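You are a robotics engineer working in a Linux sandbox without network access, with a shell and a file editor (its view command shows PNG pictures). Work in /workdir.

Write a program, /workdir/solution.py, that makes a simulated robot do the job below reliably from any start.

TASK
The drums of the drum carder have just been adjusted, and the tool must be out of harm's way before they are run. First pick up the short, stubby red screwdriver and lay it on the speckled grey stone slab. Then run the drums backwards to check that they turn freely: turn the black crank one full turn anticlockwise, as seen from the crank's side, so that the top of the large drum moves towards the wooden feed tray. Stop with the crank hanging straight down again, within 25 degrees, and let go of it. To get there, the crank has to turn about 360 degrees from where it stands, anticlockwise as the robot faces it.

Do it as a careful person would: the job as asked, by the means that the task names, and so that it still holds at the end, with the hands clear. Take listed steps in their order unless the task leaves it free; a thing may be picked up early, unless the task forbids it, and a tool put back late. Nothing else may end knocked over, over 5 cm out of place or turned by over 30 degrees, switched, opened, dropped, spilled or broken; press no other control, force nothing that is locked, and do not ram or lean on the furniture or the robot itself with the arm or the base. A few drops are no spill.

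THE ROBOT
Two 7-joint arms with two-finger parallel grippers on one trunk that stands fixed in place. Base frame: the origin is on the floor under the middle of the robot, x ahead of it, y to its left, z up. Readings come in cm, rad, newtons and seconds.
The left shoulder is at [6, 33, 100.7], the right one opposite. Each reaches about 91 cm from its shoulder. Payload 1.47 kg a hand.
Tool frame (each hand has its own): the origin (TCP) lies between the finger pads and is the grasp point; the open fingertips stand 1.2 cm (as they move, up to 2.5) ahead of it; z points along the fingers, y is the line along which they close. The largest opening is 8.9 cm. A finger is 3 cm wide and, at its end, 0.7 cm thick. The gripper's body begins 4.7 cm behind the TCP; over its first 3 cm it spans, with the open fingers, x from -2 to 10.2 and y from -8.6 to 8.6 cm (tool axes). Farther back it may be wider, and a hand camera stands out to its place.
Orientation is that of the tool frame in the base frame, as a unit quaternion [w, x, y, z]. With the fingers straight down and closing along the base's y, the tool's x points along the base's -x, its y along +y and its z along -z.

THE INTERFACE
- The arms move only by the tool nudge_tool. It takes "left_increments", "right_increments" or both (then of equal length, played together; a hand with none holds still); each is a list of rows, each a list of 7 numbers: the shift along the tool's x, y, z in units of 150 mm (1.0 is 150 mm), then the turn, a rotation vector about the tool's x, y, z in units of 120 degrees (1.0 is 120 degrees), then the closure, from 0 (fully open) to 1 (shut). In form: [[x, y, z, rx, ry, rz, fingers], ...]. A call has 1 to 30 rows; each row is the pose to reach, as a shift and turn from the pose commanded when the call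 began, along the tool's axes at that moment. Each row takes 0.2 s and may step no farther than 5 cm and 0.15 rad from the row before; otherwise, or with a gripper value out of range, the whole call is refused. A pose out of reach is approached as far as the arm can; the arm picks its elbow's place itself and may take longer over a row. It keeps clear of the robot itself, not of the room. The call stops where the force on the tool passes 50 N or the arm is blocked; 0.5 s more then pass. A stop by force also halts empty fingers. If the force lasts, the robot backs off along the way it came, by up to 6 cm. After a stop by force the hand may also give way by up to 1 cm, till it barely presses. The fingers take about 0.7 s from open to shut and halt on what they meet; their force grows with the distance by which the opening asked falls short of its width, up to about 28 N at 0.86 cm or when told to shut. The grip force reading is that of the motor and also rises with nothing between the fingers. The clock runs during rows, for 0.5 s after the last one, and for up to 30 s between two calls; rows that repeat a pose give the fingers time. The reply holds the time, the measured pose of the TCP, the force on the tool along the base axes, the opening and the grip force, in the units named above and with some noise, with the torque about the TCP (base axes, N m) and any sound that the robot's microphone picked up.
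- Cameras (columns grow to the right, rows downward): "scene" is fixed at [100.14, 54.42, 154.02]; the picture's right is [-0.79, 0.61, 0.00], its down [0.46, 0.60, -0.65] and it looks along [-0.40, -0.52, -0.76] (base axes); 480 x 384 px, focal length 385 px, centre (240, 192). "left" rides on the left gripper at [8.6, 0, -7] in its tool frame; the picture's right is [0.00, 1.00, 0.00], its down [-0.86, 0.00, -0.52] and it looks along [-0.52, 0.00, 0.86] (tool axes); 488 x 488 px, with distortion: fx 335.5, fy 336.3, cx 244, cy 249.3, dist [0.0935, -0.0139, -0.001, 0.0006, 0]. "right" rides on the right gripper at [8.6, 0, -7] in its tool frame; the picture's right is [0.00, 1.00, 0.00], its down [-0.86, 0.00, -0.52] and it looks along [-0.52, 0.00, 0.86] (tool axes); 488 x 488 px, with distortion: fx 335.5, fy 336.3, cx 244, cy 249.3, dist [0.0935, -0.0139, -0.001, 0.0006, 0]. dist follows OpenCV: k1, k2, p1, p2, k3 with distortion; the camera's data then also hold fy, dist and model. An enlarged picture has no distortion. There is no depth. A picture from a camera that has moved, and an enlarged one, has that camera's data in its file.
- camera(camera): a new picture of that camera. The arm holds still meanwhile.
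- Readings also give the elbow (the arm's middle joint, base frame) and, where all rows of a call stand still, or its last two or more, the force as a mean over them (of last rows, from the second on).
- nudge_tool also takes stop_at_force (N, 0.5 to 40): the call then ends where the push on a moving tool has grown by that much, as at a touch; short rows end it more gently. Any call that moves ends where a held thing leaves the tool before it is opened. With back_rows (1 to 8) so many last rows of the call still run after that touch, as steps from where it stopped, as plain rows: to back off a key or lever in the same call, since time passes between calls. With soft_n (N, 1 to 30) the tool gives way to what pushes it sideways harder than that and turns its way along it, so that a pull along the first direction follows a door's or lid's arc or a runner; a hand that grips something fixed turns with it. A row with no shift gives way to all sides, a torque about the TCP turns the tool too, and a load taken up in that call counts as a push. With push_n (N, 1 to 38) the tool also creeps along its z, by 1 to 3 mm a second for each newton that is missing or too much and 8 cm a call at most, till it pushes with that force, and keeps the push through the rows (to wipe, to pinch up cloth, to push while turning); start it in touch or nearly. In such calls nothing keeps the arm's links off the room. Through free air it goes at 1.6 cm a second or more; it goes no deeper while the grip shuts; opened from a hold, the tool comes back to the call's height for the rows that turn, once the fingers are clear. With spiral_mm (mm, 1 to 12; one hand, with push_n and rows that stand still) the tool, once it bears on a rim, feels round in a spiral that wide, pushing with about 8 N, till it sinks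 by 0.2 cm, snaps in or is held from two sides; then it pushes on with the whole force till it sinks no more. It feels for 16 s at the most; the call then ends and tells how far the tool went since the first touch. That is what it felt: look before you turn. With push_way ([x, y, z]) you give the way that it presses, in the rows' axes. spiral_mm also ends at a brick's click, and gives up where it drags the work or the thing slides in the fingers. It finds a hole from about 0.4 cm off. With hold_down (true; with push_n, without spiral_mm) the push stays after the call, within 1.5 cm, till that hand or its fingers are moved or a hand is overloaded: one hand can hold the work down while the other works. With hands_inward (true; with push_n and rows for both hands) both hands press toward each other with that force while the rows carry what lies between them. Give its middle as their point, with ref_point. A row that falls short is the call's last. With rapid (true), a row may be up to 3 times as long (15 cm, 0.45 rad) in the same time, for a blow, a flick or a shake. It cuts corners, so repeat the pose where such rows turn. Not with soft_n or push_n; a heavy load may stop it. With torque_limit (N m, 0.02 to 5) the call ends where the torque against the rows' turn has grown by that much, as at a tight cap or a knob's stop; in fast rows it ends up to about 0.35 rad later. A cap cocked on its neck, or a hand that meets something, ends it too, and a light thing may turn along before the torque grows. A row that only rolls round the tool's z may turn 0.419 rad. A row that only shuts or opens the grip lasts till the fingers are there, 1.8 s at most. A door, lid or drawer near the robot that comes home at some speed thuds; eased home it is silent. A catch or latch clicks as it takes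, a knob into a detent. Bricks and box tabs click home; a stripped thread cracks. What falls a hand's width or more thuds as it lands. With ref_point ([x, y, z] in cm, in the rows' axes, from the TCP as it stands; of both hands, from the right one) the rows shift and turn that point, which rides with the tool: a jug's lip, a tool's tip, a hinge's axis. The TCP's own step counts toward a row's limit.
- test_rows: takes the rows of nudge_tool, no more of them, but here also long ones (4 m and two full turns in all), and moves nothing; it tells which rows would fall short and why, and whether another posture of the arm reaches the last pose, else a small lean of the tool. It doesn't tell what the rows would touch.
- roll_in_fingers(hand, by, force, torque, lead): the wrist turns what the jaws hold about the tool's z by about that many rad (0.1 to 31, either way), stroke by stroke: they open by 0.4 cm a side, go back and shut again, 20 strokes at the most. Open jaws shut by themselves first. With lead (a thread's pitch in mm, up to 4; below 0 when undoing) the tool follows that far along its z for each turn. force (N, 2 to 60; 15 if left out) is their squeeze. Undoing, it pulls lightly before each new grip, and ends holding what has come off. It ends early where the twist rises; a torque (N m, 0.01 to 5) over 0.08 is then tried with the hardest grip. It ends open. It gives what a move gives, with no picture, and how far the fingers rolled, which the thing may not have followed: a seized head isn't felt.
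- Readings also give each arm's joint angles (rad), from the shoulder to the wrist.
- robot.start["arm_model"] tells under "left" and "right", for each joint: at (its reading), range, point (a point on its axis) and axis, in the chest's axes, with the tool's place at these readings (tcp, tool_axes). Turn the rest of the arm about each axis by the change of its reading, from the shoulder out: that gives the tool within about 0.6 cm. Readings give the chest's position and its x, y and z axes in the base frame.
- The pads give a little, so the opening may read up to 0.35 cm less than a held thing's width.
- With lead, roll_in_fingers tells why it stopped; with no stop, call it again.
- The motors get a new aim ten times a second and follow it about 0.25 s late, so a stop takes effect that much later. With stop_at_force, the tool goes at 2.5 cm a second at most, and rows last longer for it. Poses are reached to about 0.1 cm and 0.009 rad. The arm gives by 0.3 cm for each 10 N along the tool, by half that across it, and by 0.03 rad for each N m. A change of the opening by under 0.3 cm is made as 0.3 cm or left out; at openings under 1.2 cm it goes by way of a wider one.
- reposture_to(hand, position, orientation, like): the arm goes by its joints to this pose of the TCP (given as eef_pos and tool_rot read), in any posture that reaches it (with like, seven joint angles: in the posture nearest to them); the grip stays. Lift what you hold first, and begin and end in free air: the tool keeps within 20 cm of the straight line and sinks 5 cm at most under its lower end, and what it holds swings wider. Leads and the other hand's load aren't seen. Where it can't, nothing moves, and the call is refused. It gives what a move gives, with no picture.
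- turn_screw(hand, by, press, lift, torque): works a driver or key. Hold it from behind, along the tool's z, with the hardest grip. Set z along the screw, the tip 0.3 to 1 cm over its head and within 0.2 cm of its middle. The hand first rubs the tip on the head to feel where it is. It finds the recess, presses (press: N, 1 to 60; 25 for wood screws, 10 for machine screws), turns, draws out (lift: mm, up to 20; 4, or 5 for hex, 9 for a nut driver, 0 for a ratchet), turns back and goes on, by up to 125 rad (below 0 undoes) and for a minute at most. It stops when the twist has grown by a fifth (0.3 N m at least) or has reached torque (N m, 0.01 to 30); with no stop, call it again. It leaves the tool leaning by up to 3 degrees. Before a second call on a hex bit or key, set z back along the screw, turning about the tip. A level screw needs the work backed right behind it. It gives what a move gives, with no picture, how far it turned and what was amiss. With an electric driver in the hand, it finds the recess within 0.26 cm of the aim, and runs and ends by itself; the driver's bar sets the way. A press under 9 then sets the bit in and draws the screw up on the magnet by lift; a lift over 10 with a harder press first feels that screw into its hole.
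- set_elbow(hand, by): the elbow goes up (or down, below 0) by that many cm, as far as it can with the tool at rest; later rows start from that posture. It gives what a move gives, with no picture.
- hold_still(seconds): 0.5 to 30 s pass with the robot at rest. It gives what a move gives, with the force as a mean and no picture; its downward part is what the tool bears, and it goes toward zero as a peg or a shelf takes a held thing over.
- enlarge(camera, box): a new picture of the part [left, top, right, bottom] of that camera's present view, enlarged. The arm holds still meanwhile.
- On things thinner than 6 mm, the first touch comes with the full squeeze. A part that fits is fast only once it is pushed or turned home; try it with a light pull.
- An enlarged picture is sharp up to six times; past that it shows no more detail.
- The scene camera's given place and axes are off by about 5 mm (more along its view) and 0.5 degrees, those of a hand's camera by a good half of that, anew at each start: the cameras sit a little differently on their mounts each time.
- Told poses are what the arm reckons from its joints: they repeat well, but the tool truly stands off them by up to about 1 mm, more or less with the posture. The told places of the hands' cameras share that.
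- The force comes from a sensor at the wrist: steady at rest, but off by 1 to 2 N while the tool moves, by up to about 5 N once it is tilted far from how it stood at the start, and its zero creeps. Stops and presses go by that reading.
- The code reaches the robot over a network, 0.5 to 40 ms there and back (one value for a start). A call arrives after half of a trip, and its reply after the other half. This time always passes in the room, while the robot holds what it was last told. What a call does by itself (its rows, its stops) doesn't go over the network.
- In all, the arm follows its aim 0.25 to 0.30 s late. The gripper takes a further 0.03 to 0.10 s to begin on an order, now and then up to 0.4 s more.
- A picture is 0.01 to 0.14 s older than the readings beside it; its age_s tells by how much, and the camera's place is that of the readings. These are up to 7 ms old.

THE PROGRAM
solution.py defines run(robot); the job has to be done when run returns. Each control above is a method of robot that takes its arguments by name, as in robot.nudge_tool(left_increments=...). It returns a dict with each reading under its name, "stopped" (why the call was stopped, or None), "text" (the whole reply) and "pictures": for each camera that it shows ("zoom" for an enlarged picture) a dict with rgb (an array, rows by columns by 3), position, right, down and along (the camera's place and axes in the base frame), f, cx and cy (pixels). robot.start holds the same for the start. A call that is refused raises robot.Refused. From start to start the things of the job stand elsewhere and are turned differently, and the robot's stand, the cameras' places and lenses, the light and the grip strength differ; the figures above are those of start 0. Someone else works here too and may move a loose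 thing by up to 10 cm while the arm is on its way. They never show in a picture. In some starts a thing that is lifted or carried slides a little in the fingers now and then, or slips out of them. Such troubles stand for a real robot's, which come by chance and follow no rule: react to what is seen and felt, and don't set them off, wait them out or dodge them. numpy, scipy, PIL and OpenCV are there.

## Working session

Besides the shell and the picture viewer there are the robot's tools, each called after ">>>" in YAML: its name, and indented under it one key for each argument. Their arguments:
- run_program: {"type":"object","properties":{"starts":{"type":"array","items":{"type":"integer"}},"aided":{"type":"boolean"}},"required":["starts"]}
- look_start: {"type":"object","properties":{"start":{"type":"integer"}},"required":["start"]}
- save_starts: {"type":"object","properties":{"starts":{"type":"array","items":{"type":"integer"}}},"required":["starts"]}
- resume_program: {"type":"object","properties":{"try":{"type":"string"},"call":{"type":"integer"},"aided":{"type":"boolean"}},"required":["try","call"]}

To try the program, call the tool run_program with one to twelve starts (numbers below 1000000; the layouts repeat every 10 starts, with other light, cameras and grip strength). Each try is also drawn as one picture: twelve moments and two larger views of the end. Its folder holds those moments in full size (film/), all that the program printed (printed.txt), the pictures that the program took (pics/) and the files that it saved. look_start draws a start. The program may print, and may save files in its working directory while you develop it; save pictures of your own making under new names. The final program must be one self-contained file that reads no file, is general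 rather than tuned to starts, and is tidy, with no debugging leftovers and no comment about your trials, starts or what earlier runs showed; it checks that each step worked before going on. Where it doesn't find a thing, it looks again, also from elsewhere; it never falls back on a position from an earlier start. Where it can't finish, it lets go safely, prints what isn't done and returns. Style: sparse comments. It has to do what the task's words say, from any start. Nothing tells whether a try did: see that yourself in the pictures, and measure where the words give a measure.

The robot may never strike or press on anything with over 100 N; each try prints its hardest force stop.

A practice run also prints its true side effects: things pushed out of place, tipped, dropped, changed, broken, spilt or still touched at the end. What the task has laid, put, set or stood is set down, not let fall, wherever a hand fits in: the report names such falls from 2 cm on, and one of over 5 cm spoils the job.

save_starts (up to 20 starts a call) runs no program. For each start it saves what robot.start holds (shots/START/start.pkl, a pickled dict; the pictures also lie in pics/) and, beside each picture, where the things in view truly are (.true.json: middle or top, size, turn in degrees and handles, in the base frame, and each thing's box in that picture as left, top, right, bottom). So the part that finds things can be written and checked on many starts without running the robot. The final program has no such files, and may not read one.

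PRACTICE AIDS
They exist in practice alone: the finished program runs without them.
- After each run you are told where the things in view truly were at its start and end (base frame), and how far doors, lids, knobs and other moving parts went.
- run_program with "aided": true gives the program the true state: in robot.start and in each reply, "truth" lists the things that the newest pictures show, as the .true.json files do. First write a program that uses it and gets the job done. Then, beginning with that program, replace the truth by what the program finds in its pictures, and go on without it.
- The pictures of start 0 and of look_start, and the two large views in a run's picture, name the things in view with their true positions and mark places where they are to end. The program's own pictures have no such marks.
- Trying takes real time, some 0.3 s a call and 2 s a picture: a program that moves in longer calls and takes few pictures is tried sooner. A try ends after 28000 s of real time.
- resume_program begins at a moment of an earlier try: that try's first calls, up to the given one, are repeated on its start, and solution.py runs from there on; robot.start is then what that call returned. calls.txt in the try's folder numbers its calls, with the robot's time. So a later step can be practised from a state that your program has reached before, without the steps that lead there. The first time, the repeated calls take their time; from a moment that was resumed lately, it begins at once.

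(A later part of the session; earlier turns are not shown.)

>>> run_program:
  starts: [7000,7111,7222,7333,7444,7555,7666,7777,7888,7999,8046,8159]
  aided: false

```text
start 7000: the program ran to its end; ended at 145 s after 64 calls; force stops 0; side effects: none; picture: runs/028_start7000/film.png
truly, at the start (base frame, cm): stubby screwdriver middle [80.3, -9.9, 85.9], turned 135.0 degrees; granite slab middle [72.4, 27.5, 80.8], turned 11.0 degrees; crank middle [52.3, -15.7, 87.0], turned to 0.0 degrees (shut 0.0, open 360.0); crank side rear block screw middle [53.8, -20.1, 93.2], turned to -0.0 degrees (shut 0.0, open 360.0); crank side bearing block middle [55.1, -18.7, 91.1], slid to -0.08 (shut -0.2, open 0.4); crank side front block screw middle [59.0, -14.9, 93.2], turned to -0.0 degrees (shut 0.0, open 360.0); yellow hold-down lever middle [46.6, -29.7, 88.8], turned to 0.0 degrees (shut 0.0, open 90.0); hold-down jaw middle [48.6, -27.7, 87.9], slid to -0.01 (shut -0.1, open 0.2); ink pad middle [36.1, 26.9, 80.8], turned 135.0 degrees; rear cap screw middle [63.5, -10.3, 92.9], turned to -0.0 degrees (shut 0.0, open 360.0); fibre guard middle [64.8, -11.4, 92.9], slid to 0.0 (shut 0.0, open 0.8); fibre guard screw middle [64.8, -11.5, 92.8], turned to -0.0 degrees (shut 0.0, open 360.0); crank grip middle [47.5, -12.9, 79.8], turned to 0.0 degrees (shut 0.0, open 360.0); front cap screw middle [68.3, -5.4, 92.9], turned to -0.0 degrees (shut 0.0, open 360.0); large drum middle [64.7, -27.5, 90.0], turned to 0.0 degrees (shut 0.0, open 360.0); sponge middle [51.6, 38.9, 81.6]
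truly, at the end (base frame, cm): stubby screwdriver middle [71.8, 27.1, 82.9], turned 135.0 degrees; granite slab middle [72.4, 27.5, 80.8], turned 11.0 degrees; crank middle [52.3, -15.7, 87.0], turned to -359.0 degrees (shut 0.0, open 360.0); crank side rear block screw middle [53.8, -20.1, 93.2], turned to 0.0 degrees (shut 0.0, open 360.0); yellow hold-down lever middle [46.6, -29.7, 88.8], turned to 0.0 degrees (shut 0.0, open 90.0); crank side bearing block middle [55.1, -18.7, 91.1], slid to -0.08 (shut -0.2, open 0.4); hold-down jaw middle [48.6, -27.7, 87.9], slid to -0.01 (shut -0.1, open 0.2); large drum middle [64.7, -27.5, 90.0], turned to -359.0 degrees (shut 0.0, open 360.0); crank side front block screw middle [59.0, -14.9, 93.2], turned to 0.0 degrees (shut 0.0, open 360.0); pulley side bearing block middle [74.0, -37.7, 91.1], slid to 0.01 (shut -0.2, open 0.4); fibre guard middle [64.8, -11.4, 92.9], slid to 0.0 (shut 0.0, open 0.8); fibre guard screw middle [64.8, -11.5, 92.8], turned to 0.0 degrees (shut 0.0, open 360.0); rear cap screw middle [63.5, -10.3, 92.9], turned to 0.0 degrees (shut 0.0, open 360.0); sponge middle [51.6, 38.9, 81.6]; drum carder middle [70.8, -21.8, 87.7], turned 135.0 degrees; small drum middle [75.3, -18.7, 88.9], turned to -71.8 degrees (shut 0.0, open 360.0)
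truly, parts that move: crank turns from 0 (shut) to 360 (open) degrees: 0 at the start, -359 to 0.7 on the way, -359 at the end; crank side rear block screw turns from 0 (shut) to 360 (open) degrees: -0 at the start, -0 to -0 on the way, 0 at the end; crank side bearing block slides from -2 (shut) to 4 (open) mm: -0.8 at the start, -0.8 to -0.8 on the way, -0.8 at the end; crank side front block screw turns from 0 (shut) to 360 (open) degrees: -0 at the start, -0 to -0 on the way, 0 at the end; yellow hold-down lever turns from 0 (shut) to 90 (open) degrees: 0 at the start, 0 to 0 on the way, 0 at the end; hold-down jaw slides from -1 (shut) to 2 (open) mm: -0.1 at the start, -0.1 to -0.1 on the way, -0.1 at the end; rear cap screw turns from 0 (shut) to 360 (open) degrees: -0 at the start, -0 to -0 on the way, 0 at the end; fibre guard slides from 0 (shut) to 8 (open) mm: 0 at the start, 0 to 0 on the way, 0 at the end

start 7111: the program ran to its end; ended at 101 s after 49 calls; force stops 0; side effects: none; picture: runs/028_start7111/film.png
truly, at the start (base frame, cm): stubby screwdriver middle [76.8, 0.7, 85.9], turned 135.0 degrees; granite slab middle [70.2, 39.1, 80.8], turned 76.0 degrees; crank middle [48.7, -5.1, 87.0], turned to 0.0 degrees (shut 0.0, open 360.0); crank side rear block screw middle [50.2, -9.5, 93.2], turned to -0.0 degrees (shut 0.0, open 360.0); crank side front block screw middle [55.4, -4.3, 93.2], turned to -0.0 degrees (shut 0.0, open 360.0); crank side bearing block middle [51.6, -8.1, 91.1], slid to -0.08 (shut -0.2, open 0.4); rear cap screw middle [60.0, 0.4, 92.9], turned to -0.0 degrees (shut 0.0, open 360.0); fibre guard middle [61.3, -0.8, 92.9], slid to 0.0 (shut 0.0, open 0.8); fibre guard screw middle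 [61.3, -0.9, 92.8], turned to -0.0 degrees (shut 0.0, open 360.0); hold-down jaw middle [45.1, -17.1, 87.9], slid to -0.01 (shut -0.1, open 0.2); yellow hold-down lever middle [43.1, -19.1, 88.8], turned to 0.0 degrees (shut 0.0, open 90.0); large drum middle [61.2, -16.9, 90.0], turned to 0.0 degrees (shut 0.0, open 360.0); front cap screw middle [64.8, 5.2, 92.9], turned to -0.0 degrees (shut 0.0, open 360.0); drum carder middle [67.3, -11.2, 87.7], turned 135.0 degrees; small drum middle [71.8, -8.1, 88.9], turned to 0.0 degrees (shut 0.0, open 360.0); crank grip middle [44.0, -2.2, 79.8], turned to 0.0 degrees (shut 0.0, open 360.0)
truly, at the end (base frame, cm): stubby screwdriver middle [70.6, 39.0, 82.9], turned 135.0 degrees; granite slab middle [70.2, 39.1, 80.8], turned 76.0 degrees; crank middle [48.8, -5.1, 87.0], turned to -359.5 degrees (shut 0.0, open 360.0); pulley side rear block screw middle [69.2, -28.4, 93.2], turned to 0.0 degrees (shut 0.0, open 360.0); pulley side bearing block middle [70.4, -27.1, 91.1], slid to 0.01 (shut -0.2, open 0.4); yellow hold-down lever middle [43.1, -19.1, 88.8], turned to 0.0 degrees (shut 0.0, open 90.0); large drum middle [61.2, -16.9, 90.0], turned to -359.5 degrees (shut 0.0, open 360.0); hold-down jaw middle [45.1, -17.1, 87.9], slid to -0.01 (shut -0.1, open 0.2); crank side bearing block middle [51.6, -8.1, 91.1], slid to -0.08 (shut -0.2, open 0.4); sponge middle [48.1, 49.5, 81.6]; drum carder middle [67.3, -11.2, 87.7], turned 135.0 degrees; ink pad middle [32.5, 37.5, 80.8], turned 135.0 degrees; small drum middle [71.8, -8.1, 88.9], turned to -71.9 degrees (shut 0.0, open 360.0)
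truly, parts that move: crank turns from 0 (shut) to 360 (open) degrees: 0 at the start, -359.5 to 0.3 on the way, -359.5 at the end; crank side rear block screw turns from 0 (shut) to 360 (open) degrees: -0 at the start, -0 to -0 on the way, 0 at the end; crank side front block screw turns from 0 (shut) to 360 (open) degrees: -0 at the start, -0 to -0 on the way, 0 at the end; crank side bearing block slides from -2 (shut) to 4 (open) mm: -0.8 at the start, -0.8 to -0.8 on the way, -0.8 at the end; rear cap screw turns from 0 (shut) to 360 (open) degrees: -0 at the start, -0 to -0 on the way, 0 at the end; fibre guard slides from 0 (shut) to 8 (open) mm: 0 at the start, 0 to 0 on the way, 0 at the end; fibre guard screw turns from 0 (shut) to 360 (open) degrees: -0 at the start, -0 to -0 on the way, 0 at the end; hold-down jaw slides from -1 (shut) to 2 (open) mm: -0.1 at the start, -0.1 to -0.1 on the way, -0.1 at the end

start 7222: the program ran to its end; ended at 102 s after 48 calls; force stops 0; side effects: none; picture: runs/028_start7222/film.png
truly, at the start (base frame, cm): stubby screwdriver middle [73.2, -9.9, 85.9], turned 135.0 degrees; granite slab middle [54.6, 14.3, 80.8], turned 3.0 degrees; crank middle [45.2, -15.7, 87.0], turned to 0.0 degrees (shut 0.0, open 360.0); crank side rear block screw middle [46.7, -20.1, 93.2], turned to -0.0 degrees (shut 0.0, open 360.0); crank side bearing block middle [48.0, -18.7, 91.1], slid to -0.08 (shut -0.2, open 0.4); crank side front block screw middle [51.9, -14.9, 93.2], turned to -0.0 degrees (shut 0.0, open 360.0); hold-down jaw middle [41.5, -27.7, 87.9], slid to -0.01 (shut -0.1, open 0.2); yellow hold-down lever middle [39.6, -29.7, 88.8], turned to 0.0 degrees (shut 0.0, open 90.0); rear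 cap screw middle [56.5, -10.3, 92.9], turned to -0.0 degrees (shut 0.0, open 360.0); fibre guard middle [57.8, -11.4, 92.9], slid to 0.0 (shut 0.0, open 0.8); fibre guard screw middle [57.8, -11.5, 92.8], turned to -0.0 degrees (shut 0.0, open 360.0); large drum middle [57.6, -27.5, 90.0], turned to 0.0 degrees (shut 0.0, open 360.0); crank grip middle [40.5, -12.9, 79.8], turned to 0.0 degrees (shut 0.0, open 360.0); front cap screw middle [61.2, -5.4, 92.9], turned to -0.0 degrees (shut 0.0, open 360.0); drum carder middle [63.8, -21.8, 87.7], turned 135.0 degrees; small drum middle [68.2, -18.7, 88.9], turned to 0.0 degrees (shut 0.0, open 360.0)
truly, at the end (base frame, cm): stubby screwdriver middle [54.8, 14.2, 82.9], turned 135.0 degrees; granite slab middle [54.6, 14.3, 80.8], turned 3.0 degrees; crank middle [45.2, -15.7, 87.0], turned to -360.0 degrees (shut 0.0, open 360.0); crank side rear block screw middle [46.7, -20.1, 93.2], turned to -0.0 degrees (shut 0.0, open 360.0); pulley side rear block screw middle [65.6, -39.0, 93.2], turned to -0.0 degrees (shut 0.0, open 360.0); large drum middle [57.6, -27.5, 90.0], turned to -360.0 degrees (shut 0.0, open 360.0); crank side front block screw middle [51.9, -14.9, 93.2], turned to -0.0 degrees (shut 0.0, open 360.0); crank side bearing block middle [48.0, -18.7, 91.1], slid to -0.08 (shut -0.2, open 0.4); pulley side bearing block middle [66.9, -37.7, 91.1], slid to 0.01 (shut -0.2, open 0.4); pulley side front block screw middle [70.8, -33.8, 93.2], turned to -0.0 degrees (shut 0.0, open 360.0); yellow hold-down lever middle [39.6, -29.7, 88.8], turned to 0.0 degrees (shut 0.0, open 90.0); hold-down jaw middle [41.5, -27.7, 87.9], slid to -0.01 (shut -0.1, open 0.2); fibre guard middle [57.8, -11.4, 92.9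], slid to 0.0 (shut 0.0, open 0.8); fibre guard screw middle [57.8, -11.5, 92.8], turned to 0.0 degrees (shut 0.0, open 360.0); rear cap screw middle [56.5, -10.3, 92.9], turned to 0.0 degrees (shut 0.0, open 360.0); small drum middle [68.2, -18.7, 88.9], turned to -72.0 degrees (shut 0.0, open 360.0)
truly, parts that move: crank turns from 0 (shut) to 360 (open) degrees: 0 at the start, -360 to 0 on the way, -360 at the end; crank side rear block screw turns from 0 (shut) to 360 (open) degrees: -0 at the start, -0 to -0 on the way, -0 at the end; crank side bearing block slides from -2 (shut) to 4 (open) mm: -0.8 at the start, -0.8 to -0.8 on the way, -0.8 at the end; crank side front block screw turns from 0 (shut) to 360 (open) degrees: -0 at the start, -0 to -0 on the way, -0 at the end; hold-down jaw slides from -1 (shut) to 2 (open) mm: -0.1 at the start, -0.1 to -0.1 on the way, -0.1 at the end; yellow hold-down lever turns from 0 (shut) to 90 (open) degrees: 0 at the start, 0 to 0 on the way, 0 at the end; rear cap screw turns from 0 (shut) to 360 (open) degrees: -0 at the start, -0 to -0 on the way, 0 at the end; fibre guard slides from 0 (shut) to 8 (open) mm: 0 at the start, 0 to 0 on the way, 0 at the end

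start 7333: the program ran to its end; ended at 245 s after 140 calls; force stops 0; side effects: none; picture: runs/028_start7333/film.png
truly, at the start (base frame, cm): stubby screwdriver middle [80.3, -2.8, 85.9], turned 135.0 degrees; granite slab middle [59.8, 20.3, 80.8], turned 2.0 degrees; crank middle [52.3, -8.6, 87.0], turned to 0.0 degrees (shut 0.0, open 360.0); crank side rear block screw middle [53.8, -13.0, 93.2], turned to -0.0 degrees (shut 0.0, open 360.0); yellow hold-down lever middle [46.6, -22.7, 88.8], turned to 0.0 degrees (shut 0.0, open 90.0); hold-down jaw middle [48.6, -20.6, 87.9], slid to -0.01 (shut -0.1, open 0.2); crank side bearing block middle [55.1, -11.6, 91.1], slid to -0.08 (shut -0.2, open 0.4); crank side front block screw middle [59.0, -7.8, 93.2], turned to -0.0 degrees (shut 0.0, open 360.0); large drum middle [64.7, -20.4, 90.0], turned to 0.0 degrees (shut 0.0, open 360.0); rear cap screw middle [63.5, -3.2, 92.9], turned to -0.0 degrees (shut 0.0, open 360.0); fibre guard middle [64.8, -4.3, 92.9], slid to 0.0 (shut 0.0, open 0.8); fibre guard screw middle [64.8, -4.5, 92.8], turned to -0.0 degrees (shut 0.0, open 360.0); crank grip middle [47.5, -5.8, 79.8], turned to 0.0 degrees (shut 0.0, open 360.0); front cap screw middle [68.3, 1.7, 92.9], turned to -0.0 degrees (shut 0.0, open 360.0); drum carder middle [70.8, -14.7, 87.7], turned 135.0 degrees; small drum middle [75.3, -11.7, 88.9], turned to 0.0 degrees (shut 0.0, open 360.0)
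truly, at the end (base frame, cm): stubby screwdriver middle [59.4, 20.8, 82.9], turned 146.0 degrees; granite slab middle [59.8, 20.3, 80.8], turned 2.0 degrees; crank middle [52.3, -8.6, 87.0], turned to -359.0 degrees (shut 0.0, open 360.0); yellow hold-down lever middle [46.6, -22.7, 88.8], turned to 0.0 degrees (shut 0.0, open 90.0); crank side rear block screw middle [53.8, -13.0, 93.2], turned to 0.0 degrees (shut 0.0, open 360.0); hold-down jaw middle [48.6, -20.6, 87.9], slid to -0.01 (shut -0.1, open 0.2); large drum middle [64.7, -20.4, 90.0], turned to -359.0 degrees (shut 0.0, open 360.0); crank side bearing block middle [55.1, -11.6, 91.1], slid to -0.08 (shut -0.2, open 0.4); pulley side bearing block middle [74.0, -30.6, 91.1], slid to 0.01 (shut -0.2, open 0.4); crank side front block screw middle [59.0, -7.8, 93.2], turned to 0.0 degrees (shut 0.0, open 360.0); pulley side front block screw middle [77.9, -26.7, 93.2], turned to 0.0 degrees (shut 0.0, open 360.0); sponge middle [51.6, 46.0, 81.6]; fibre guard middle [64.8, -4.3, 92.9], slid to 0.0 (shut 0.0, open 0.8); ink pad middle [36.1, 34.0, 80.8], turned 135.0 degrees; rear cap screw middle [63.5, -3.2, 92.9], turned to 0.0 degrees (shut 0.0, open 360.0); drum carder middle [70.8, -14.7, 87.7], turned 135.0 degrees
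truly, parts that move: crank turns from 0 (shut) to 360 (open) degrees: 0 at the start, -359 to 0.8 on the way, -359 at the end; crank side rear block screw turns from 0 (shut) to 360 (open) degrees: -0 at the start, -0 to -0 on the way, 0 at the end; yellow hold-down lever turns from 0 (shut) to 90 (open) degrees: 0 at the start, 0 to 0 on the way, 0 at the end; hold-down jaw slides from -1 (shut) to 2 (open) mm: -0.1 at the start, -0.1 to -0.1 on the way, -0.1 at the end; crank side bearing block slides from -2 (shut) to 4 (open) mm: -0.8 at the start, -0.8 to -0.8 on the way, -0.8 at the end; crank side front block screw turns from 0 (shut) to 360 (open) degrees: -0 at the start, -0 to -0 on the way, 0 at the end; large drum turns from 0 (shut) to 360 (open) degrees: 0 at the start, -359 to 0.8 on the way, -359 at the end; rear cap screw turns from 0 (shut) to 360 (open) degrees: -0 at the start, -0 to -0 on the way, 0 at the end

start 7444: the program ran to its end; ended at 99 s after 48 calls; force stops 0; side effects: none; picture: runs/028_start7444/film.png
truly, at the start (base frame, cm): stubby screwdriver middle [80.3, -2.8, 85.9], turned 135.0 degrees; granite slab middle [81.2, 38.9, 80.8], turned 39.0 degrees; crank middle [52.3, -8.6, 87.0], turned to 0.0 degrees (shut 0.0, open 360.0); crank side rear block screw middle [53.8, -13.0, 93.2], turned to -0.0 degrees (shut 0.0, open 360.0); yellow hold-down lever middle [46.6, -22.7, 88.8], turned to 0.0 degrees (shut 0.0, open 90.0); hold-down jaw middle [48.6, -20.6, 87.9], slid to -0.01 (shut -0.1, open 0.2); crank side bearing block middle [55.1, -11.6, 91.1], slid to -0.08 (shut -0.2, open 0.4); crank side front block screw middle [59.0, -7.8, 93.2], turned to -0.0 degrees (shut 0.0, open 360.0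); crank grip middle [47.5, -5.8, 79.8], turned to 0.0 degrees (shut 0.0, open 360.0); rear cap screw middle [63.5, -3.2, 92.9], turned to -0.0 degrees (shut 0.0, open 360.0); fibre guard middle [64.8, -4.3, 92.9], slid to 0.0 (shut 0.0, open 0.8); fibre guard screw middle [64.8, -4.5, 92.8], turned to -0.0 degrees (shut 0.0, open 360.0); large drum middle [64.7, -20.4, 90.0], turned to 0.0 degrees (shut 0.0, open 360.0); ink pad middle [36.1, 34.0, 80.8], turned 135.0 degrees; front cap screw middle [68.3, 1.7, 92.9], turned to -0.0 degrees (shut 0.0, open 360.0); drum carder middle [70.8, -14.7, 87.7], turned 135.0 degrees
truly, at the end (base frame, cm): stubby screwdriver middle [80.9, 38.3, 82.9], turned 135.0 degrees; granite slab middle [81.2, 38.9, 80.8], turned 39.0 degrees; crank middle [52.3, -8.6, 87.0], turned to -359.4 degrees (shut 0.0, open 360.0); yellow hold-down lever middle [46.6, -22.7, 88.8], turned to 0.0 degrees (shut 0.0, open 90.0); hold-down jaw middle [48.6, -20.6, 87.9], slid to -0.01 (shut -0.1, open 0.2); large drum middle [64.7, -20.4, 90.0], turned to -359.4 degrees (shut 0.0, open 360.0); crank side bearing block middle [55.1, -11.6, 91.1], slid to -0.08 (shut -0.2, open 0.4); pulley side bearing block middle [74.0, -30.6, 91.1], slid to 0.01 (shut -0.2, open 0.4); sponge middle [51.6, 46.0, 81.6]; ink pad middle [36.1, 34.0, 80.8], turned 135.0 degrees; fibre guard middle [64.8, -4.3, 92.9], slid to 0.0 (shut 0.0, open 0.8); drum carder middle [70.8, -14.7, 87.7], turned 135.0 degrees; small drum middle [75.3, -11.7, 88.9], turned to -71.9 degrees (shut 0.0, open 360.0)
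truly, parts that move: crank turns from 0 (shut) to 360 (open) degrees: 0 at the start, -359.4 to 0.5 on the way, -359.4 at the end; crank side rear block screw turns from 0 (shut) to 360 (open) degrees: -0 at the start, -0 to -0 on the way, 0 at the end; yellow hold-down lever turns from 0 (shut) to 90 (open) degrees: 0 at the start, 0 to 0 on the way, 0 at the end; hold-down jaw slides from -1 (shut) to 2 (open) mm: -0.1 at the start, -0.1 to -0.1 on the way, -0.1 at the end; crank side bearing block slides from -2 (shut) to 4 (open) mm: -0.8 at the start, -0.8 to -0.8 on the way, -0.8 at the end; crank side front block screw turns from 0 (shut) to 360 (open) degrees: -0 at the start, -0 to -0 on the way, -0 at the end; crank grip turns from 0 (shut) to 360 (open) degrees: 0 at the start, -359.9 to 0.2 on the way, -359.5 at the end; rear cap screw turns from 0 (shut) to 360 (open) degrees: -0 at the start, -0 to -0 on the way, 0 at the end

start 7555: the program ran to its end; ended at 102 s after 48 calls; force stops 0; side effects: none; picture: runs/028_start7555/film.png
truly, at the start (base frame, cm): stubby screwdriver middle [73.2, -9.9, 85.9], turned 135.0 degrees; granite slab middle [50.2, 12.0, 80.8], turned 138.0 degrees; crank middle [45.2, -15.7, 87.0], turned to 0.0 degrees (shut 0.0, open 360.0); crank side rear block screw middle [46.7, -20.1, 93.2], turned to -0.0 degrees (shut 0.0, open 360.0); yellow hold-down lever middle [39.6, -29.7, 88.8], turned to 0.0 degrees (shut 0.0, open 90.0); hold-down jaw middle [41.5, -27.7, 87.9], slid to -0.01 (shut -0.1, open 0.2); crank side bearing block middle [48.0, -18.7, 91.1], slid to -0.08 (shut -0.2, open 0.4); crank side front block screw middle [51.9, -14.9, 93.2], turned to -0.0 degrees (shut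 0.0, open 360.0); large drum middle [57.6, -27.5, 90.0], turned to 0.0 degrees (shut 0.0, open 360.0); fibre guard middle [57.8, -11.4, 92.9], slid to 0.0 (shut 0.0, open 0.8); crank grip middle [40.5, -12.9, 79.8], turned to 0.0 degrees (shut 0.0, open 360.0); front cap screw middle [61.2, -5.4, 92.9], turned to -0.0 degrees (shut 0.0, open 360.0); drum carder middle [63.8, -21.8, 87.7], turned 135.0 degrees; small drum middle [68.2, -18.7, 88.9], turned to 0.0 degrees (shut 0.0, open 360.0); ink pad middle [29.0, 26.9, 80.8], turned 135.0 degrees; doffer pin middle [79.6, -33.0, 80.9], turned 134.0 degrees
truly, at the end (base frame, cm): stubby screwdriver middle [50.8, 11.5, 82.9], turned 136.0 degrees; granite slab middle [50.2, 12.0, 80.8], turned 138.0 degrees; crank middle [45.2, -15.7, 87.0], turned to -359.4 degrees (shut 0.0, open 360.0); crank side rear block screw middle [46.7, -20.1, 93.2], turned to 0.0 degrees (shut 0.0, open 360.0); pulley side rear block screw middle [65.6, -39.0, 93.2], turned to 0.0 degrees (shut 0.0, open 360.0); large drum middle [57.6, -27.5, 90.0], turned to -359.4 degrees (shut 0.0, open 360.0); crank side front block screw middle [51.9, -14.9, 93.2], turned to 0.0 degrees (shut 0.0, open 360.0); crank side bearing block middle [48.0, -18.7, 91.1], slid to -0.08 (shut -0.2, open 0.4); pulley side bearing block middle [66.9, -37.7, 91.1], slid to 0.01 (shut -0.2, open 0.4); yellow hold-down lever middle [39.6, -29.7, 88.8], turned to 0.0 degrees (shut 0.0, open 90.0); hold-down jaw middle [41.5, -27.7, 87.9], slid to -0.01 (shut -0.1, open 0.2); fibre guard middle [57.8, -11.4, 92.9], slid to 0.0 (shut 0.0, open 0.8); fibre guard screw middle [57.8, -11.5, 92.8], turned to 0.0 degrees (shut 0.0, open 360.0); rear cap screw middle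 [56.5, -10.3, 92.9], turned to 0.0 degrees (shut 0.0, open 360.0); small drum middle [68.2, -18.7, 88.9], turned to -71.9 degrees (shut 0.0, open 360.0); drum carder middle [63.8, -21.8, 87.7], turned 135.0 degrees
truly, parts that move: crank turns from 0 (shut) to 360 (open) degrees: 0 at the start, -359.4 to 0.5 on the way, -359.4 at the end; crank side rear block screw turns from 0 (shut) to 360 (open) degrees: -0 at the start, -0 to -0 on the way, 0 at the end; yellow hold-down lever turns from 0 (shut) to 90 (open) degrees: 0 at the start, 0 to 0 on the way, 0 at the end; hold-down jaw slides from -1 (shut) to 2 (open) mm: -0.1 at the start, -0.1 to -0.1 on the way, -0.1 at the end; crank side bearing block slides from -2 (shut) to 4 (open) mm: -0.8 at the start, -0.8 to -0.8 on the way, -0.8 at the end; crank side front block screw turns from 0 (shut) to 360 (open) degrees: -0 at the start, -0 to -0 on the way, 0 at the end; large drum turns from 0 (shut) to 360 (open) degrees: 0 at the start, -359.4 to 0.5 on the way, -359.4 at the end; fibre guard slides from 0 (shut) to 8 (open) mm: 0 at the start, 0 to 0 on the way, 0 at the end

start 7666: the program ran to its end; ended at 109 s after 53 calls; force stops 0; side effects: none; picture: runs/028_start7666/film.png
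truly, at the start (base frame, cm): stubby screwdriver middle [73.2, -9.9, 85.9], turned 135.0 degrees; granite slab middle [47.1, 14.2, 80.8], turned -42.0 degrees; crank middle [45.2, -15.7, 87.0], turned to 0.0 degrees (shut 0.0, open 360.0); crank side rear block screw middle [46.7, -20.1, 93.2], turned to -0.0 degrees (shut 0.0, open 360.0); yellow hold-down lever middle [39.6, -29.7, 88.8], turned to 0.0 degrees (shut 0.0, open 90.0); hold-down jaw middle [41.5, -27.7, 87.9], slid to -0.01 (shut -0.1, open 0.2); crank side bearing block middle [48.0, -18.7, 91.1], slid to -0.08 (shut -0.2, open 0.4); crank side front block screw middle [51.9, -14.9, 93.2], turned to -0.0 degrees (shut 0.0, open 360.0); large drum middle [57.6, -27.5, 90.0], turned to 0.0 degrees (shut 0.0, open 360.0); rear cap screw middle [56.5, -10.3, 92.9], turned to -0.0 degrees (shut 0.0, open 360.0); fibre guard screw middle [57.8, -11.5, 92.8], turned to -0.0 degrees (shut 0.0, open 360.0); fibre guard middle [57.8, -11.4, 92.9], slid to 0.0 (shut 0.0, open 0.8); crank grip middle [40.5, -12.9, 79.8], turned to 0.0 degrees (shut 0.0, open 360.0); drum carder middle [63.8, -21.8, 87.7], turned 135.0 degrees; front cap screw middle [61.2, -5.4, 92.9], turned to -0.0 degrees (shut 0.0, open 360.0); small drum middle [68.2, -18.7, 88.9], turned to 0.0 degrees (shut 0.0, open 360.0)
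truly, at the end (base frame, cm): stubby screwdriver middle [47.2, 14.0, 82.9], turned 137.0 degrees; granite slab middle [47.1, 14.2, 80.8], turned -42.0 degrees; crank middle [45.3, -15.6, 87.0], turned to -358.2 degrees (shut 0.0, open 360.0); pulley side rear block screw middle [65.7, -39.0, 93.2], turned to 0.0 degrees (shut 0.0, open 360.0); large drum middle [57.6, -27.5, 90.0], turned to -358.2 degrees (shut 0.0, open 360.0); crank side bearing block middle [48.0, -18.7, 91.1], slid to -0.08 (shut -0.2, open 0.4); pulley side bearing block middle [66.9, -37.7, 91.1], slid to 0.01 (shut -0.2, open 0.4); yellow hold-down lever middle [39.6, -29.7, 88.8], turned to 0.0 degrees (shut 0.0, open 90.0); hold-down jaw middle [41.5, -27.7, 87.9], slid to -0.01 (shut -0.1, open 0.2); fibre guard middle [57.8, -11.4, 92.9], slid to 0.0 (shut 0.0, open 0.8); fibre guard screw middle [57.8, -11.5, 92.8], turned to 0.0 degrees (shut 0.0, open 360.0); rear cap screw middle [56.5, -10.3, 92.9], turned to 0.0 degrees (shut 0.0, open 360.0); small drum middle [68.2, -18.7, 88.9], turned to -71.6 degrees (shut 0.0, open 360.0); drum carder middle [63.8, -21.8, 87.7], turned 135.0 degrees; sponge middle [44.5, 38.9, 81.6]; doffer pin middle [79.6, -33.0, 80.9], turned 134.0 degrees
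truly, parts that move: crank turns from 0 (shut) to 360 (open) degrees: 0 at the start, -358.2 to 1.2 on the way, -358.2 at the end; crank side rear block screw turns from 0 (shut) to 360 (open) degrees: -0 at the start, -0 to -0 on the way, 0 at the end; yellow hold-down lever turns from 0 (shut) to 90 (open) degrees: 0 at the start, 0 to 0 on the way, 0 at the end; hold-down jaw slides from -1 (shut) to 2 (open) mm: -0.1 at the start, -0.1 to -0.1 on the way, -0.1 at the end; crank side bearing block slides from -2 (shut) to 4 (open) mm: -0.8 at the start, -0.8 to -0.8 on the way, -0.8 at the end; crank side front block screw turns from 0 (shut) to 360 (open) degrees: -0 at the start, -0 to -0 on the way, 0 at the end; large drum turns from 0 (shut) to 360 (open) degrees: 0 at the start, -358.2 to 1.2 on the way, -358.2 at the end; rear cap screw turns from 0 (shut) to 360 (open) degrees: -0 at the start, -0 to -0 on the way, 0 at the end

start 7777: the program ran to its end; ended at 106 s after 49 calls; force stops 0; side effects: none; picture: runs/028_start7777/film.png
truly, at the start (base frame, cm): stubby screwdriver middle [73.2, -9.9, 85.9], turned 135.0 degrees; granite slab middle [55.5, 18.0, 80.8], turned 58.0 degrees; crank middle [45.2, -15.7, 87.0], turned to 0.0 degrees (shut 0.0, open 360.0); crank side rear block screw middle [46.7, -20.1, 93.2], turned to -0.0 degrees (shut 0.0, open 360.0); yellow hold-down lever middle [39.6, -29.7, 88.8], turned to 0.0 degrees (shut 0.0, open 90.0); crank side bearing block middle [48.0, -18.7, 91.1], slid to -0.08 (shut -0.2, open 0.4); hold-down jaw middle [41.5, -27.7, 87.9], slid to -0.01 (shut -0.1, open 0.2); crank side front block screw middle [51.9, -14.9, 93.2], turned to -0.0 degrees (shut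 0.0, open 360.0); large drum middle [57.6, -27.5, 90.0], turned to 0.0 degrees (shut 0.0, open 360.0); rear cap screw middle [56.5, -10.3, 92.9], turned to -0.0 degrees (shut 0.0, open 360.0); fibre guard middle [57.8, -11.4, 92.9], slid to 0.0 (shut 0.0, open 0.8); fibre guard screw middle [57.8, -11.5, 92.8], turned to -0.0 degrees (shut 0.0, open 360.0); front cap screw middle [61.2, -5.4, 92.9], turned to -0.0 degrees (shut 0.0, open 360.0); crank grip middle [40.5, -12.9, 79.8], turned to 0.0 degrees (shut 0.0, open 360.0); ink pad middle [29.0, 26.9, 80.8], turned 135.0 degrees; drum carder middle [63.8, -21.8, 87.7], turned 135.0 degrees
truly, at the end (base frame, cm): stubby screwdriver middle [54.1, 17.2, 82.9], turned 135.0 degrees; granite slab middle [55.5, 18.0, 80.8], turned 58.0 degrees; crank middle [45.2, -15.7, 87.0], turned to -359.5 degrees (shut 0.0, open 360.0); pulley side rear block screw middle [65.6, -39.0, 93.2], turned to 0.0 degrees (shut 0.0, open 360.0); large drum middle [57.6, -27.5, 90.0], turned to -359.5 degrees (shut 0.0, open 360.0); crank side front block screw middle [51.9, -14.9, 93.2], turned to 0.0 degrees (shut 0.0, open 360.0); crank side bearing block middle [48.0, -18.7, 91.1], slid to -0.08 (shut -0.2, open 0.4); pulley side bearing block middle [66.9, -37.7, 91.1], slid to 0.01 (shut -0.2, open 0.4); pulley side front block screw middle [70.8, -33.8, 93.2], turned to 0.0 degrees (shut 0.0, open 360.0); yellow hold-down lever middle [39.6, -29.7, 88.8], turned to 0.0 degrees (shut 0.0, open 90.0); hold-down jaw middle [41.5, -27.7, 87.9], slid to -0.01 (shut -0.1, open 0.2); fibre guard middle [57.8, -11.4, 92.9], slid to 0.0 (shut 0.0, open 0.8); fibre guard screw middle [57.8, -11.5, 92.8], turned to 0.0 degrees (shut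 0.0, open 360.0); rear cap screw middle [56.5, -10.3, 92.9], turned to 0.0 degrees (shut 0.0, open 360.0); small drum middle [68.2, -18.7, 88.9], turned to -71.9 degrees (shut 0.0, open 360.0); drum carder middle [63.8, -21.8, 87.7], turned 135.0 degrees
truly, parts that move: crank turns from 0 (shut) to 360 (open) degrees: 0 at the start, -359.5 to 0.5 on the way, -359.5 at the end; crank side rear block screw turns from 0 (shut) to 360 (open) degrees: -0 at the start, -0 to -0 on the way, 0 at the end; yellow hold-down lever turns from 0 (shut) to 90 (open) degrees: 0 at the start, 0 to 0 on the way, 0 at the end; crank side bearing block slides from -2 (shut) to 4 (open) mm: -0.8 at the start, -0.8 to -0.8 on the way, -0.8 at the end; hold-down jaw slides from -1 (shut) to 2 (open) mm: -0.1 at the start, -0.1 to -0.1 on the way, -0.1 at the end; crank side front block screw turns from 0 (shut) to 360 (open) degrees: -0 at the start, -0 to -0 on the way, 0 at the end; large drum turns from 0 (shut) to 360 (open) degrees: 0 at the start, -359.5 to 0.5 on the way, -359.5 at the end; rear cap screw turns from 0 (shut) to 360 (open) degrees: -0 at the start, -0 to -0 on the way, 0 at the end

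start 7888: the program ran to its end; ended at 153 s after 70 calls; force stops 0; side effects: none; picture: runs/028_start7888/film.png
truly, at the start (base frame, cm): stubby screwdriver middle [76.8, 0.7, 85.9], turned 135.0 degrees; granite slab middle [70.0, 32.5, 80.8], turned 36.0 degrees; crank middle [48.7, -5.1, 87.0], turned to 0.0 degrees (shut 0.0, open 360.0); crank side rear block screw middle [50.2, -9.5, 93.2], turned to -0.0 degrees (shut 0.0, open 360.0); yellow hold-down lever middle [43.1, -19.1, 88.8], turned to 0.0 degrees (shut 0.0, open 90.0); hold-down jaw middle [45.1, -17.1, 87.9], slid to -0.01 (shut -0.1, open 0.2); crank side bearing block middle [51.6, -8.1, 91.1], slid to -0.08 (shut -0.2, open 0.4); crank side front block screw middle [55.4, -4.3, 93.2], turned to -0.0 degrees (shut 0.0, open 360.0); large drum middle [61.2, -16.9, 90.0], turned to 0.0 degrees (shut 0.0, open 360.0); rear cap screw middle [60.0, 0.4, 92.9], turned to -0.0 degrees (shut 0.0, open 360.0); fibre guard middle [61.3, -0.8, 92.9], slid to 0.0 (shut 0.0, open 0.8); fibre guard screw middle [61.3, -0.9, 92.8], turned to -0.0 degrees (shut 0.0, open 360.0); crank grip middle [44.0, -2.3, 79.8], turned to 0.0 degrees (shut 0.0, open 360.0); ink pad middle [32.5, 37.5, 80.8], turned 135.0 degrees; front cap screw middle [64.8, 5.2, 92.9], turned to -0.0 degrees (shut 0.0, open 360.0); drum carder middle [67.3, -11.2, 87.7], turned 135.0 degrees
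truly, at the end (base frame, cm): stubby screwdriver middle [69.0, 33.0, 82.9], turned 141.0 degrees; granite slab middle [70.0, 32.5, 80.8], turned 36.0 degrees; crank middle [48.8, -5.1, 87.0], turned to -359.7 degrees (shut 0.0, open 360.0); pulley side rear block screw middle [69.2, -28.4, 93.2], turned to 0.0 degrees (shut 0.0, open 360.0); pulley side bearing block middle [70.4, -27.1, 91.1], slid to 0.01 (shut -0.2, open 0.4); yellow hold-down lever middle [43.1, -19.1, 88.8], turned to 0.0 degrees (shut 0.0, open 90.0); large drum middle [61.2, -16.9, 90.0], turned to -359.7 degrees (shut 0.0, open 360.0); hold-down jaw middle [45.1, -17.1, 87.9], slid to -0.01 (shut -0.1, open 0.2); crank side bearing block middle [51.6, -8.1, 91.1], slid to -0.08 (shut -0.2, open 0.4); crank side front block screw middle [55.4, -4.3, 93.2], turned to 0.0 degrees (shut 0.0, open 360.0); sponge middle [48.1, 49.5, 81.6]; fibre guard middle [61.3, -0.8, 92.9], slid to -0.0 (shut 0.0, open 0.8); drum carder middle [67.3, -11.2, 87.7], turned 135.0 degrees; ink pad middle [32.5, 37.5, 80.8], turned 135.0 degrees; small drum middle [71.8, -8.1, 88.9], turned to -71.9 degrees (shut 0.0, open 360.0)
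truly, parts that move: crank turns from 0 (shut) to 360 (open) degrees: 0 at the start, -359.7 to 0.1 on the way, -359.7 at the end; crank side rear block screw turns from 0 (shut) to 360 (open) degrees: -0 at the start, -0 to -0 on the way, 0 at the end; yellow hold-down lever turns from 0 (shut) to 90 (open) degrees: 0 at the start, 0 to 0 on the way, 0 at the end; hold-down jaw slides from -1 (shut) to 2 (open) mm: -0.1 at the start, -0.1 to -0.1 on the way, -0.1 at the end; crank side bearing block slides from -2 (shut) to 4 (open) mm: -0.8 at the start, -0.8 to -0.8 on the way, -0.8 at the end; crank side front block screw turns from 0 (shut) to 360 (open) degrees: -0 at the start, -0 to -0 on the way, 0 at the end; large drum turns from 0 (shut) to 360 (open) degrees: 0 at the start, -359.7 to 0.1 on the way, -359.7 at the end; rear cap screw turns from 0 (shut) to 360 (open) degrees: -0 at the start, -0 to -0 on the way, 0 at the end

start 7999: the program ran to its end; ended at 142 s after 71 calls; force stops 0; side effects: none; picture: runs/028_start7999/film.png
truly, at the start (base frame, cm): stubby screwdriver middle [83.8, -6.3, 85.9], turned 135.0 degrees; granite slab middle [80.4, 30.9, 80.8], turned -20.0 degrees; crank middle [55.8, -12.2, 87.0], turned to 0.0 degrees (shut 0.0, open 360.0); crank side rear block screw middle [57.3, -16.5, 93.2], turned to -0.0 degrees (shut 0.0, open 360.0); yellow hold-down lever middle [50.2, -26.2, 88.8], turned to 0.0 degrees (shut 0.0, open 90.0); hold-down jaw middle [52.1, -24.1, 87.9], slid to -0.01 (shut -0.1, open 0.2); crank side bearing block middle [58.6, -15.2, 91.1], slid to -0.08 (shut -0.2, open 0.4); crank side front block screw middle [62.5, -11.3, 93.2], turned to -0.0 degrees (shut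 0.0, open 360.0); crank grip middle [51.1, -9.3, 79.8], turned to 0.0 degrees (shut 0.0, open 360.0); rear cap screw middle [67.1, -6.7, 92.9], turned to -0.0 degrees (shut 0.0, open 360.0); fibre guard middle [68.4, -7.9, 92.9], slid to 0.0 (shut 0.0, open 0.8); fibre guard screw middle [68.4, -8.0, 92.8], turned to -0.0 degrees (shut 0.0, open 360.0); ink pad middle [39.6, 30.4, 80.8], turned 135.0 degrees; large drum middle [68.2, -23.9, 90.0], turned to 0.0 degrees (shut 0.0, open 360.0); front cap screw middle [71.8, -1.9, 92.9], turned to -0.0 degrees (shut 0.0, open 360.0)
truly, at the end (base frame, cm): stubby screwdriver middle [79.7, 30.6, 82.9], turned 136.0 degrees; granite slab middle [80.4, 30.9, 80.8], turned -20.0 degrees; crank middle [55.8, -12.2, 87.0], turned to -359.7 degrees (shut 0.0, open 360.0); yellow hold-down lever middle [50.2, -26.2, 88.8], turned to 0.0 degrees (shut 0.0, open 90.0); crank side rear block screw middle [57.3, -16.5, 93.2], turned to 0.0 degrees (shut 0.0, open 360.0); hold-down jaw middle [52.1, -24.1, 87.9], slid to -0.01 (shut -0.1, open 0.2); crank side bearing block middle [58.6, -15.2, 91.1], slid to -0.08 (shut -0.2, open 0.4); large drum middle [68.2, -23.9, 90.0], turned to -359.7 degrees (shut 0.0, open 360.0); crank side front block screw middle [62.5, -11.3, 93.2], turned to 0.0 degrees (shut 0.0, open 360.0); pulley side bearing block middle [77.5, -34.2, 91.1], slid to 0.01 (shut -0.2, open 0.4); sponge middle [55.2, 42.4, 81.6]; fibre guard middle [68.4, -7.9, 92.9], slid to -0.0 (shut 0.0, open 0.8); ink pad middle [39.6, 30.4, 80.8], turned 135.0 degrees; drum carder middle [74.4, -18.3, 87.7], turned 135.0 degrees; small drum middle [78.8, -15.2, 88.9], turned to -71.9 degrees (shut 0.0, open 360.0)
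truly, parts that move: crank turns from 0 (shut) to 360 (open) degrees: 0 at the start, -359.7 to 0.2 on the way, -359.7 at the end; crank side rear block screw turns from 0 (shut) to 360 (open) degrees: -0 at the start, -0 to -0 on the way, 0 at the end; yellow hold-down lever turns from 0 (shut) to 90 (open) degrees: 0 at the start, 0 to 0 on the way, 0 at the end; hold-down jaw slides from -1 (shut) to 2 (open) mm: -0.1 at the start, -0.1 to -0.1 on the way, -0.1 at the end; crank side bearing block slides from -2 (shut) to 4 (open) mm: -0.8 at the start, -0.8 to -0.8 on the way, -0.8 at the end; crank side front block screw turns from 0 (shut) to 360 (open) degrees: -0 at the start, -0 to -0 on the way, 0 at the end; crank grip turns from 0 (shut) to 360 (open) degrees: 0 at the start, -360.3 to 0 on the way, -360.3 at the end; rear cap screw turns from 0 (shut) to 360 (open) degrees: -0 at the start, -0 to -0 on the way, 0 at the end

start 8046: the program ran to its end; ended at 107 s after 49 calls; force stops 0; side effects: none; picture: runs/028_start8046/film.png
truly, at the start (base frame, cm): stubby screwdriver middle [73.2, -9.9, 85.9], turned 135.0 degrees; granite slab middle [47.1, 14.2, 80.8], turned -42.0 degrees; crank middle [45.2, -15.7, 87.0], turned to 0.0 degrees (shut 0.0, open 360.0); crank side rear block screw middle [46.7, -20.1, 93.2], turned to -0.0 degrees (shut 0.0, open 360.0); crank side bearing block middle [48.0, -18.7, 91.1], slid to -0.08 (shut -0.2, open 0.4); yellow hold-down lever middle [39.6, -29.7, 88.8], turned to 0.0 degrees (shut 0.0, open 90.0); hold-down jaw middle [41.5, -27.7, 87.9], slid to -0.01 (shut -0.1, open 0.2); crank side front block screw middle [51.9, -14.9, 93.2], turned to -0.0 degrees (shut 0.0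, open 360.0); rear cap screw middle [56.5, -10.3, 92.9], turned to -0.0 degrees (shut 0.0, open 360.0); front cap screw middle [61.2, -5.4, 92.9], turned to -0.0 degrees (shut 0.0, open 360.0); ink pad middle [29.0, 26.9, 80.8], turned 135.0 degrees; fibre guard middle [57.8, -11.4, 92.9], slid to 0.0 (shut 0.0, open 0.8); fibre guard screw middle [57.8, -11.5, 92.8], turned to -0.0 degrees (shut 0.0, open 360.0); large drum middle [57.6, -27.5, 90.0], turned to 0.0 degrees (shut 0.0, open 360.0); crank grip middle [40.5, -12.9, 79.8], turned to 0.0 degrees (shut 0.0, open 360.0); sponge middle [44.5, 38.9, 81.6]
truly, at the end (base frame, cm): stubby screwdriver middle [46.8, 14.4, 82.9], turned 123.0 degrees; granite slab middle [47.1, 14.2, 80.8], turned -42.0 degrees; crank middle [45.2, -15.7, 87.0], turned to -360.2 degrees (shut 0.0, open 360.0); pulley side rear block screw middle [65.6, -39.0, 93.2], turned to 0.0 degrees (shut 0.0, open 360.0); large drum middle [57.6, -27.5, 90.0], turned to -360.2 degrees (shut 0.0, open 360.0); crank side bearing block middle [48.0, -18.7, 91.1], slid to -0.08 (shut -0.2, open 0.4); pulley side bearing block middle [66.9, -37.7, 91.1], slid to 0.01 (shut -0.2, open 0.4); pulley side front block screw middle [70.8, -33.8, 93.2], turned to 0.0 degrees (shut 0.0, open 360.0); yellow hold-down lever middle [39.6, -29.7, 88.8], turned to 0.0 degrees (shut 0.0, open 90.0); hold-down jaw middle [41.5, -27.7, 87.9], slid to -0.01 (shut -0.1, open 0.2); fibre guard middle [57.8, -11.4, 92.9], slid to 0.0 (shut 0.0, open 0.8); fibre guard screw middle [57.8, -11.5, 92.8], turned to 0.0 degrees (shut 0.0, open 360.0); rear cap screw middle [56.5, -10.3, 92.9], turned to 0.0 degrees (shut 0.0, open 360.0); pulley side rear cap screw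 middle [75.2, -29.4, 91.3], turned to 0.0 degrees (shut 0.0, open 360.0); small drum middle [68.2, -18.7, 88.9], turned to -72.0 degrees (shut 0.0, open 360.0); drum carder middle [63.8, -21.8, 87.7], turned 135.0 degrees
truly, parts that move: crank turns from 0 (shut) to 360 (open) degrees: 0 at the start, -360.2 to 0 on the way, -360.2 at the end; crank side rear block screw turns from 0 (shut) to 360 (open) degrees: -0 at the start, -0 to -0 on the way, 0 at the end; crank side bearing block slides from -2 (shut) to 4 (open) mm: -0.8 at the start, -0.8 to -0.8 on the way, -0.8 at the end; yellow hold-down lever turns from 0 (shut) to 90 (open) degrees: 0 at the start, 0 to 0 on the way, 0 at the end; hold-down jaw slides from -1 (shut) to 2 (open) mm: -0.1 at the start, -0.1 to -0.1 on the way, -0.1 at the end; crank side front block screw turns from 0 (shut) to 360 (open) degrees: -0 at the start, -0 to -0 on the way, 0 at the end; rear cap screw turns from 0 (shut) to 360 (open) degrees: -0 at the start, -0 to -0 on the way, 0 at the end; front cap screw turns from 0 (shut) to 360 (open) degrees: -0 at the start, -0 to -0 on the way, 0 at the end

start 8159: the program ran to its end; ended at 139 s after 62 calls; force stops 0; side effects: none; picture: runs/028_start8159/film.png
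truly, at the start (base frame, cm): stubby screwdriver middle [83.8, -6.3, 85.9], turned 135.0 degrees; granite slab middle [80.4, 30.9, 80.8], turned -20.0 degrees; crank middle [55.8, -12.2, 87.0], turned to 0.0 degrees (shut 0.0, open 360.0); yellow hold-down lever middle [50.2, -26.2, 88.8], turned to 0.0 degrees (shut 0.0, open 90.0); crank side rear block screw middle [57.3, -16.5, 93.2], turned to -0.0 degrees (shut 0.0, open 360.0); hold-down jaw middle [52.1, -24.1, 87.9], slid to -0.01 (shut -0.1, open 0.2); crank side bearing block middle [58.6, -15.2, 91.1], slid to -0.08 (shut -0.2, open 0.4); crank side front block screw middle [62.5, -11.3, 93.2], turned to -0.0 degrees (shut 0.0, open 360.0); crank grip middle [51.1, -9.3, 79.8], turned to 0.0 degrees (shut 0.0, open 360.0); large drum middle [68.2, -23.9, 90.0], turned to 0.0 degrees (shut 0.0, open 360.0); rear cap screw middle [67.1, -6.7, 92.9], turned to -0.0 degrees (shut 0.0, open 360.0); fibre guard middle [68.4, -7.9, 92.9], slid to 0.0 (shut 0.0, open 0.8); fibre guard screw middle [68.4, -8.0, 92.8], turned to -0.0 degrees (shut 0.0, open 360.0); ink pad middle [39.6, 30.4, 80.8], turned 135.0 degrees; front cap screw middle [71.8, -1.9, 92.9], turned to -0.0 degrees (shut 0.0, open 360.0); drum carder middle [74.4, -18.3, 87.7], turned 135.0 degrees
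truly, at the end (base frame, cm): stubby screwdriver middle [79.8, 31.6, 82.9], turned 132.0 degrees; granite slab middle [80.4, 30.9, 80.8], turned -20.0 degrees; crank middle [55.8, -12.2, 87.0], turned to -359.7 degrees (shut 0.0, open 360.0); yellow hold-down lever middle [50.2, -26.2, 88.8], turned to 0.0 degrees (shut 0.0, open 90.0); crank side rear block screw middle [57.3, -16.5, 93.2], turned to 0.0 degrees (shut 0.0, open 360.0); hold-down jaw middle [52.1, -24.1, 87.9], slid to -0.01 (shut -0.1, open 0.2); crank side bearing block middle [58.6, -15.2, 91.1], slid to -0.08 (shut -0.2, open 0.4); large drum middle [68.2, -23.9, 90.0], turned to -359.7 degrees (shut 0.0, open 360.0); crank side front block screw middle [62.5, -11.3, 93.2], turned to 0.0 degrees (shut 0.0, open 360.0); sponge middle [55.2, 42.4, 81.6]; fibre guard middle [68.4, -7.9, 92.9], slid to 0.0 (shut 0.0, open 0.8); ink pad middle [39.6, 30.4, 80.8], turned 135.0 degrees; drum carder middle [74.4, -18.3, 87.7], turned 135.0 degrees; small drum middle [78.8, -15.2, 88.9], turned to -71.9 degrees (shut 0.0, open 360.0)
truly, parts that move: crank turns from 0 (shut) to 360 (open) degrees: 0 at the start, -359.7 to 0.1 on the way, -359.7 at the end; yellow hold-down lever turns from 0 (shut) to 90 (open) degrees: 0 at the start, 0 to 0 on the way, 0 at the end; crank side rear block screw turns from 0 (shut) to 360 (open) degrees: -0 at the start, -0 to -0 on the way, 0 at the end; hold-down jaw slides from -1 (shut) to 2 (open) mm: -0.1 at the start, -0.1 to -0.1 on the way, -0.1 at the end; crank side bearing block slides from -2 (shut) to 4 (open) mm: -0.8 at the start, -0.8 to -0.8 on the way, -0.8 at the end; crank side front block screw turns from 0 (shut) to 360 (open) degrees: -0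 at the start, -0 to -0 on the way, 0 at the end; crank grip turns from 0 (shut) to 360 (open) degrees: 0 at the start, -360.1 to 0 on the way, -360.1 at the end; large drum turns from 0 (shut) to 360 (open) degrees: 0 at the start, -359.7 to 0.1 on the way, -359.7 at the end
```

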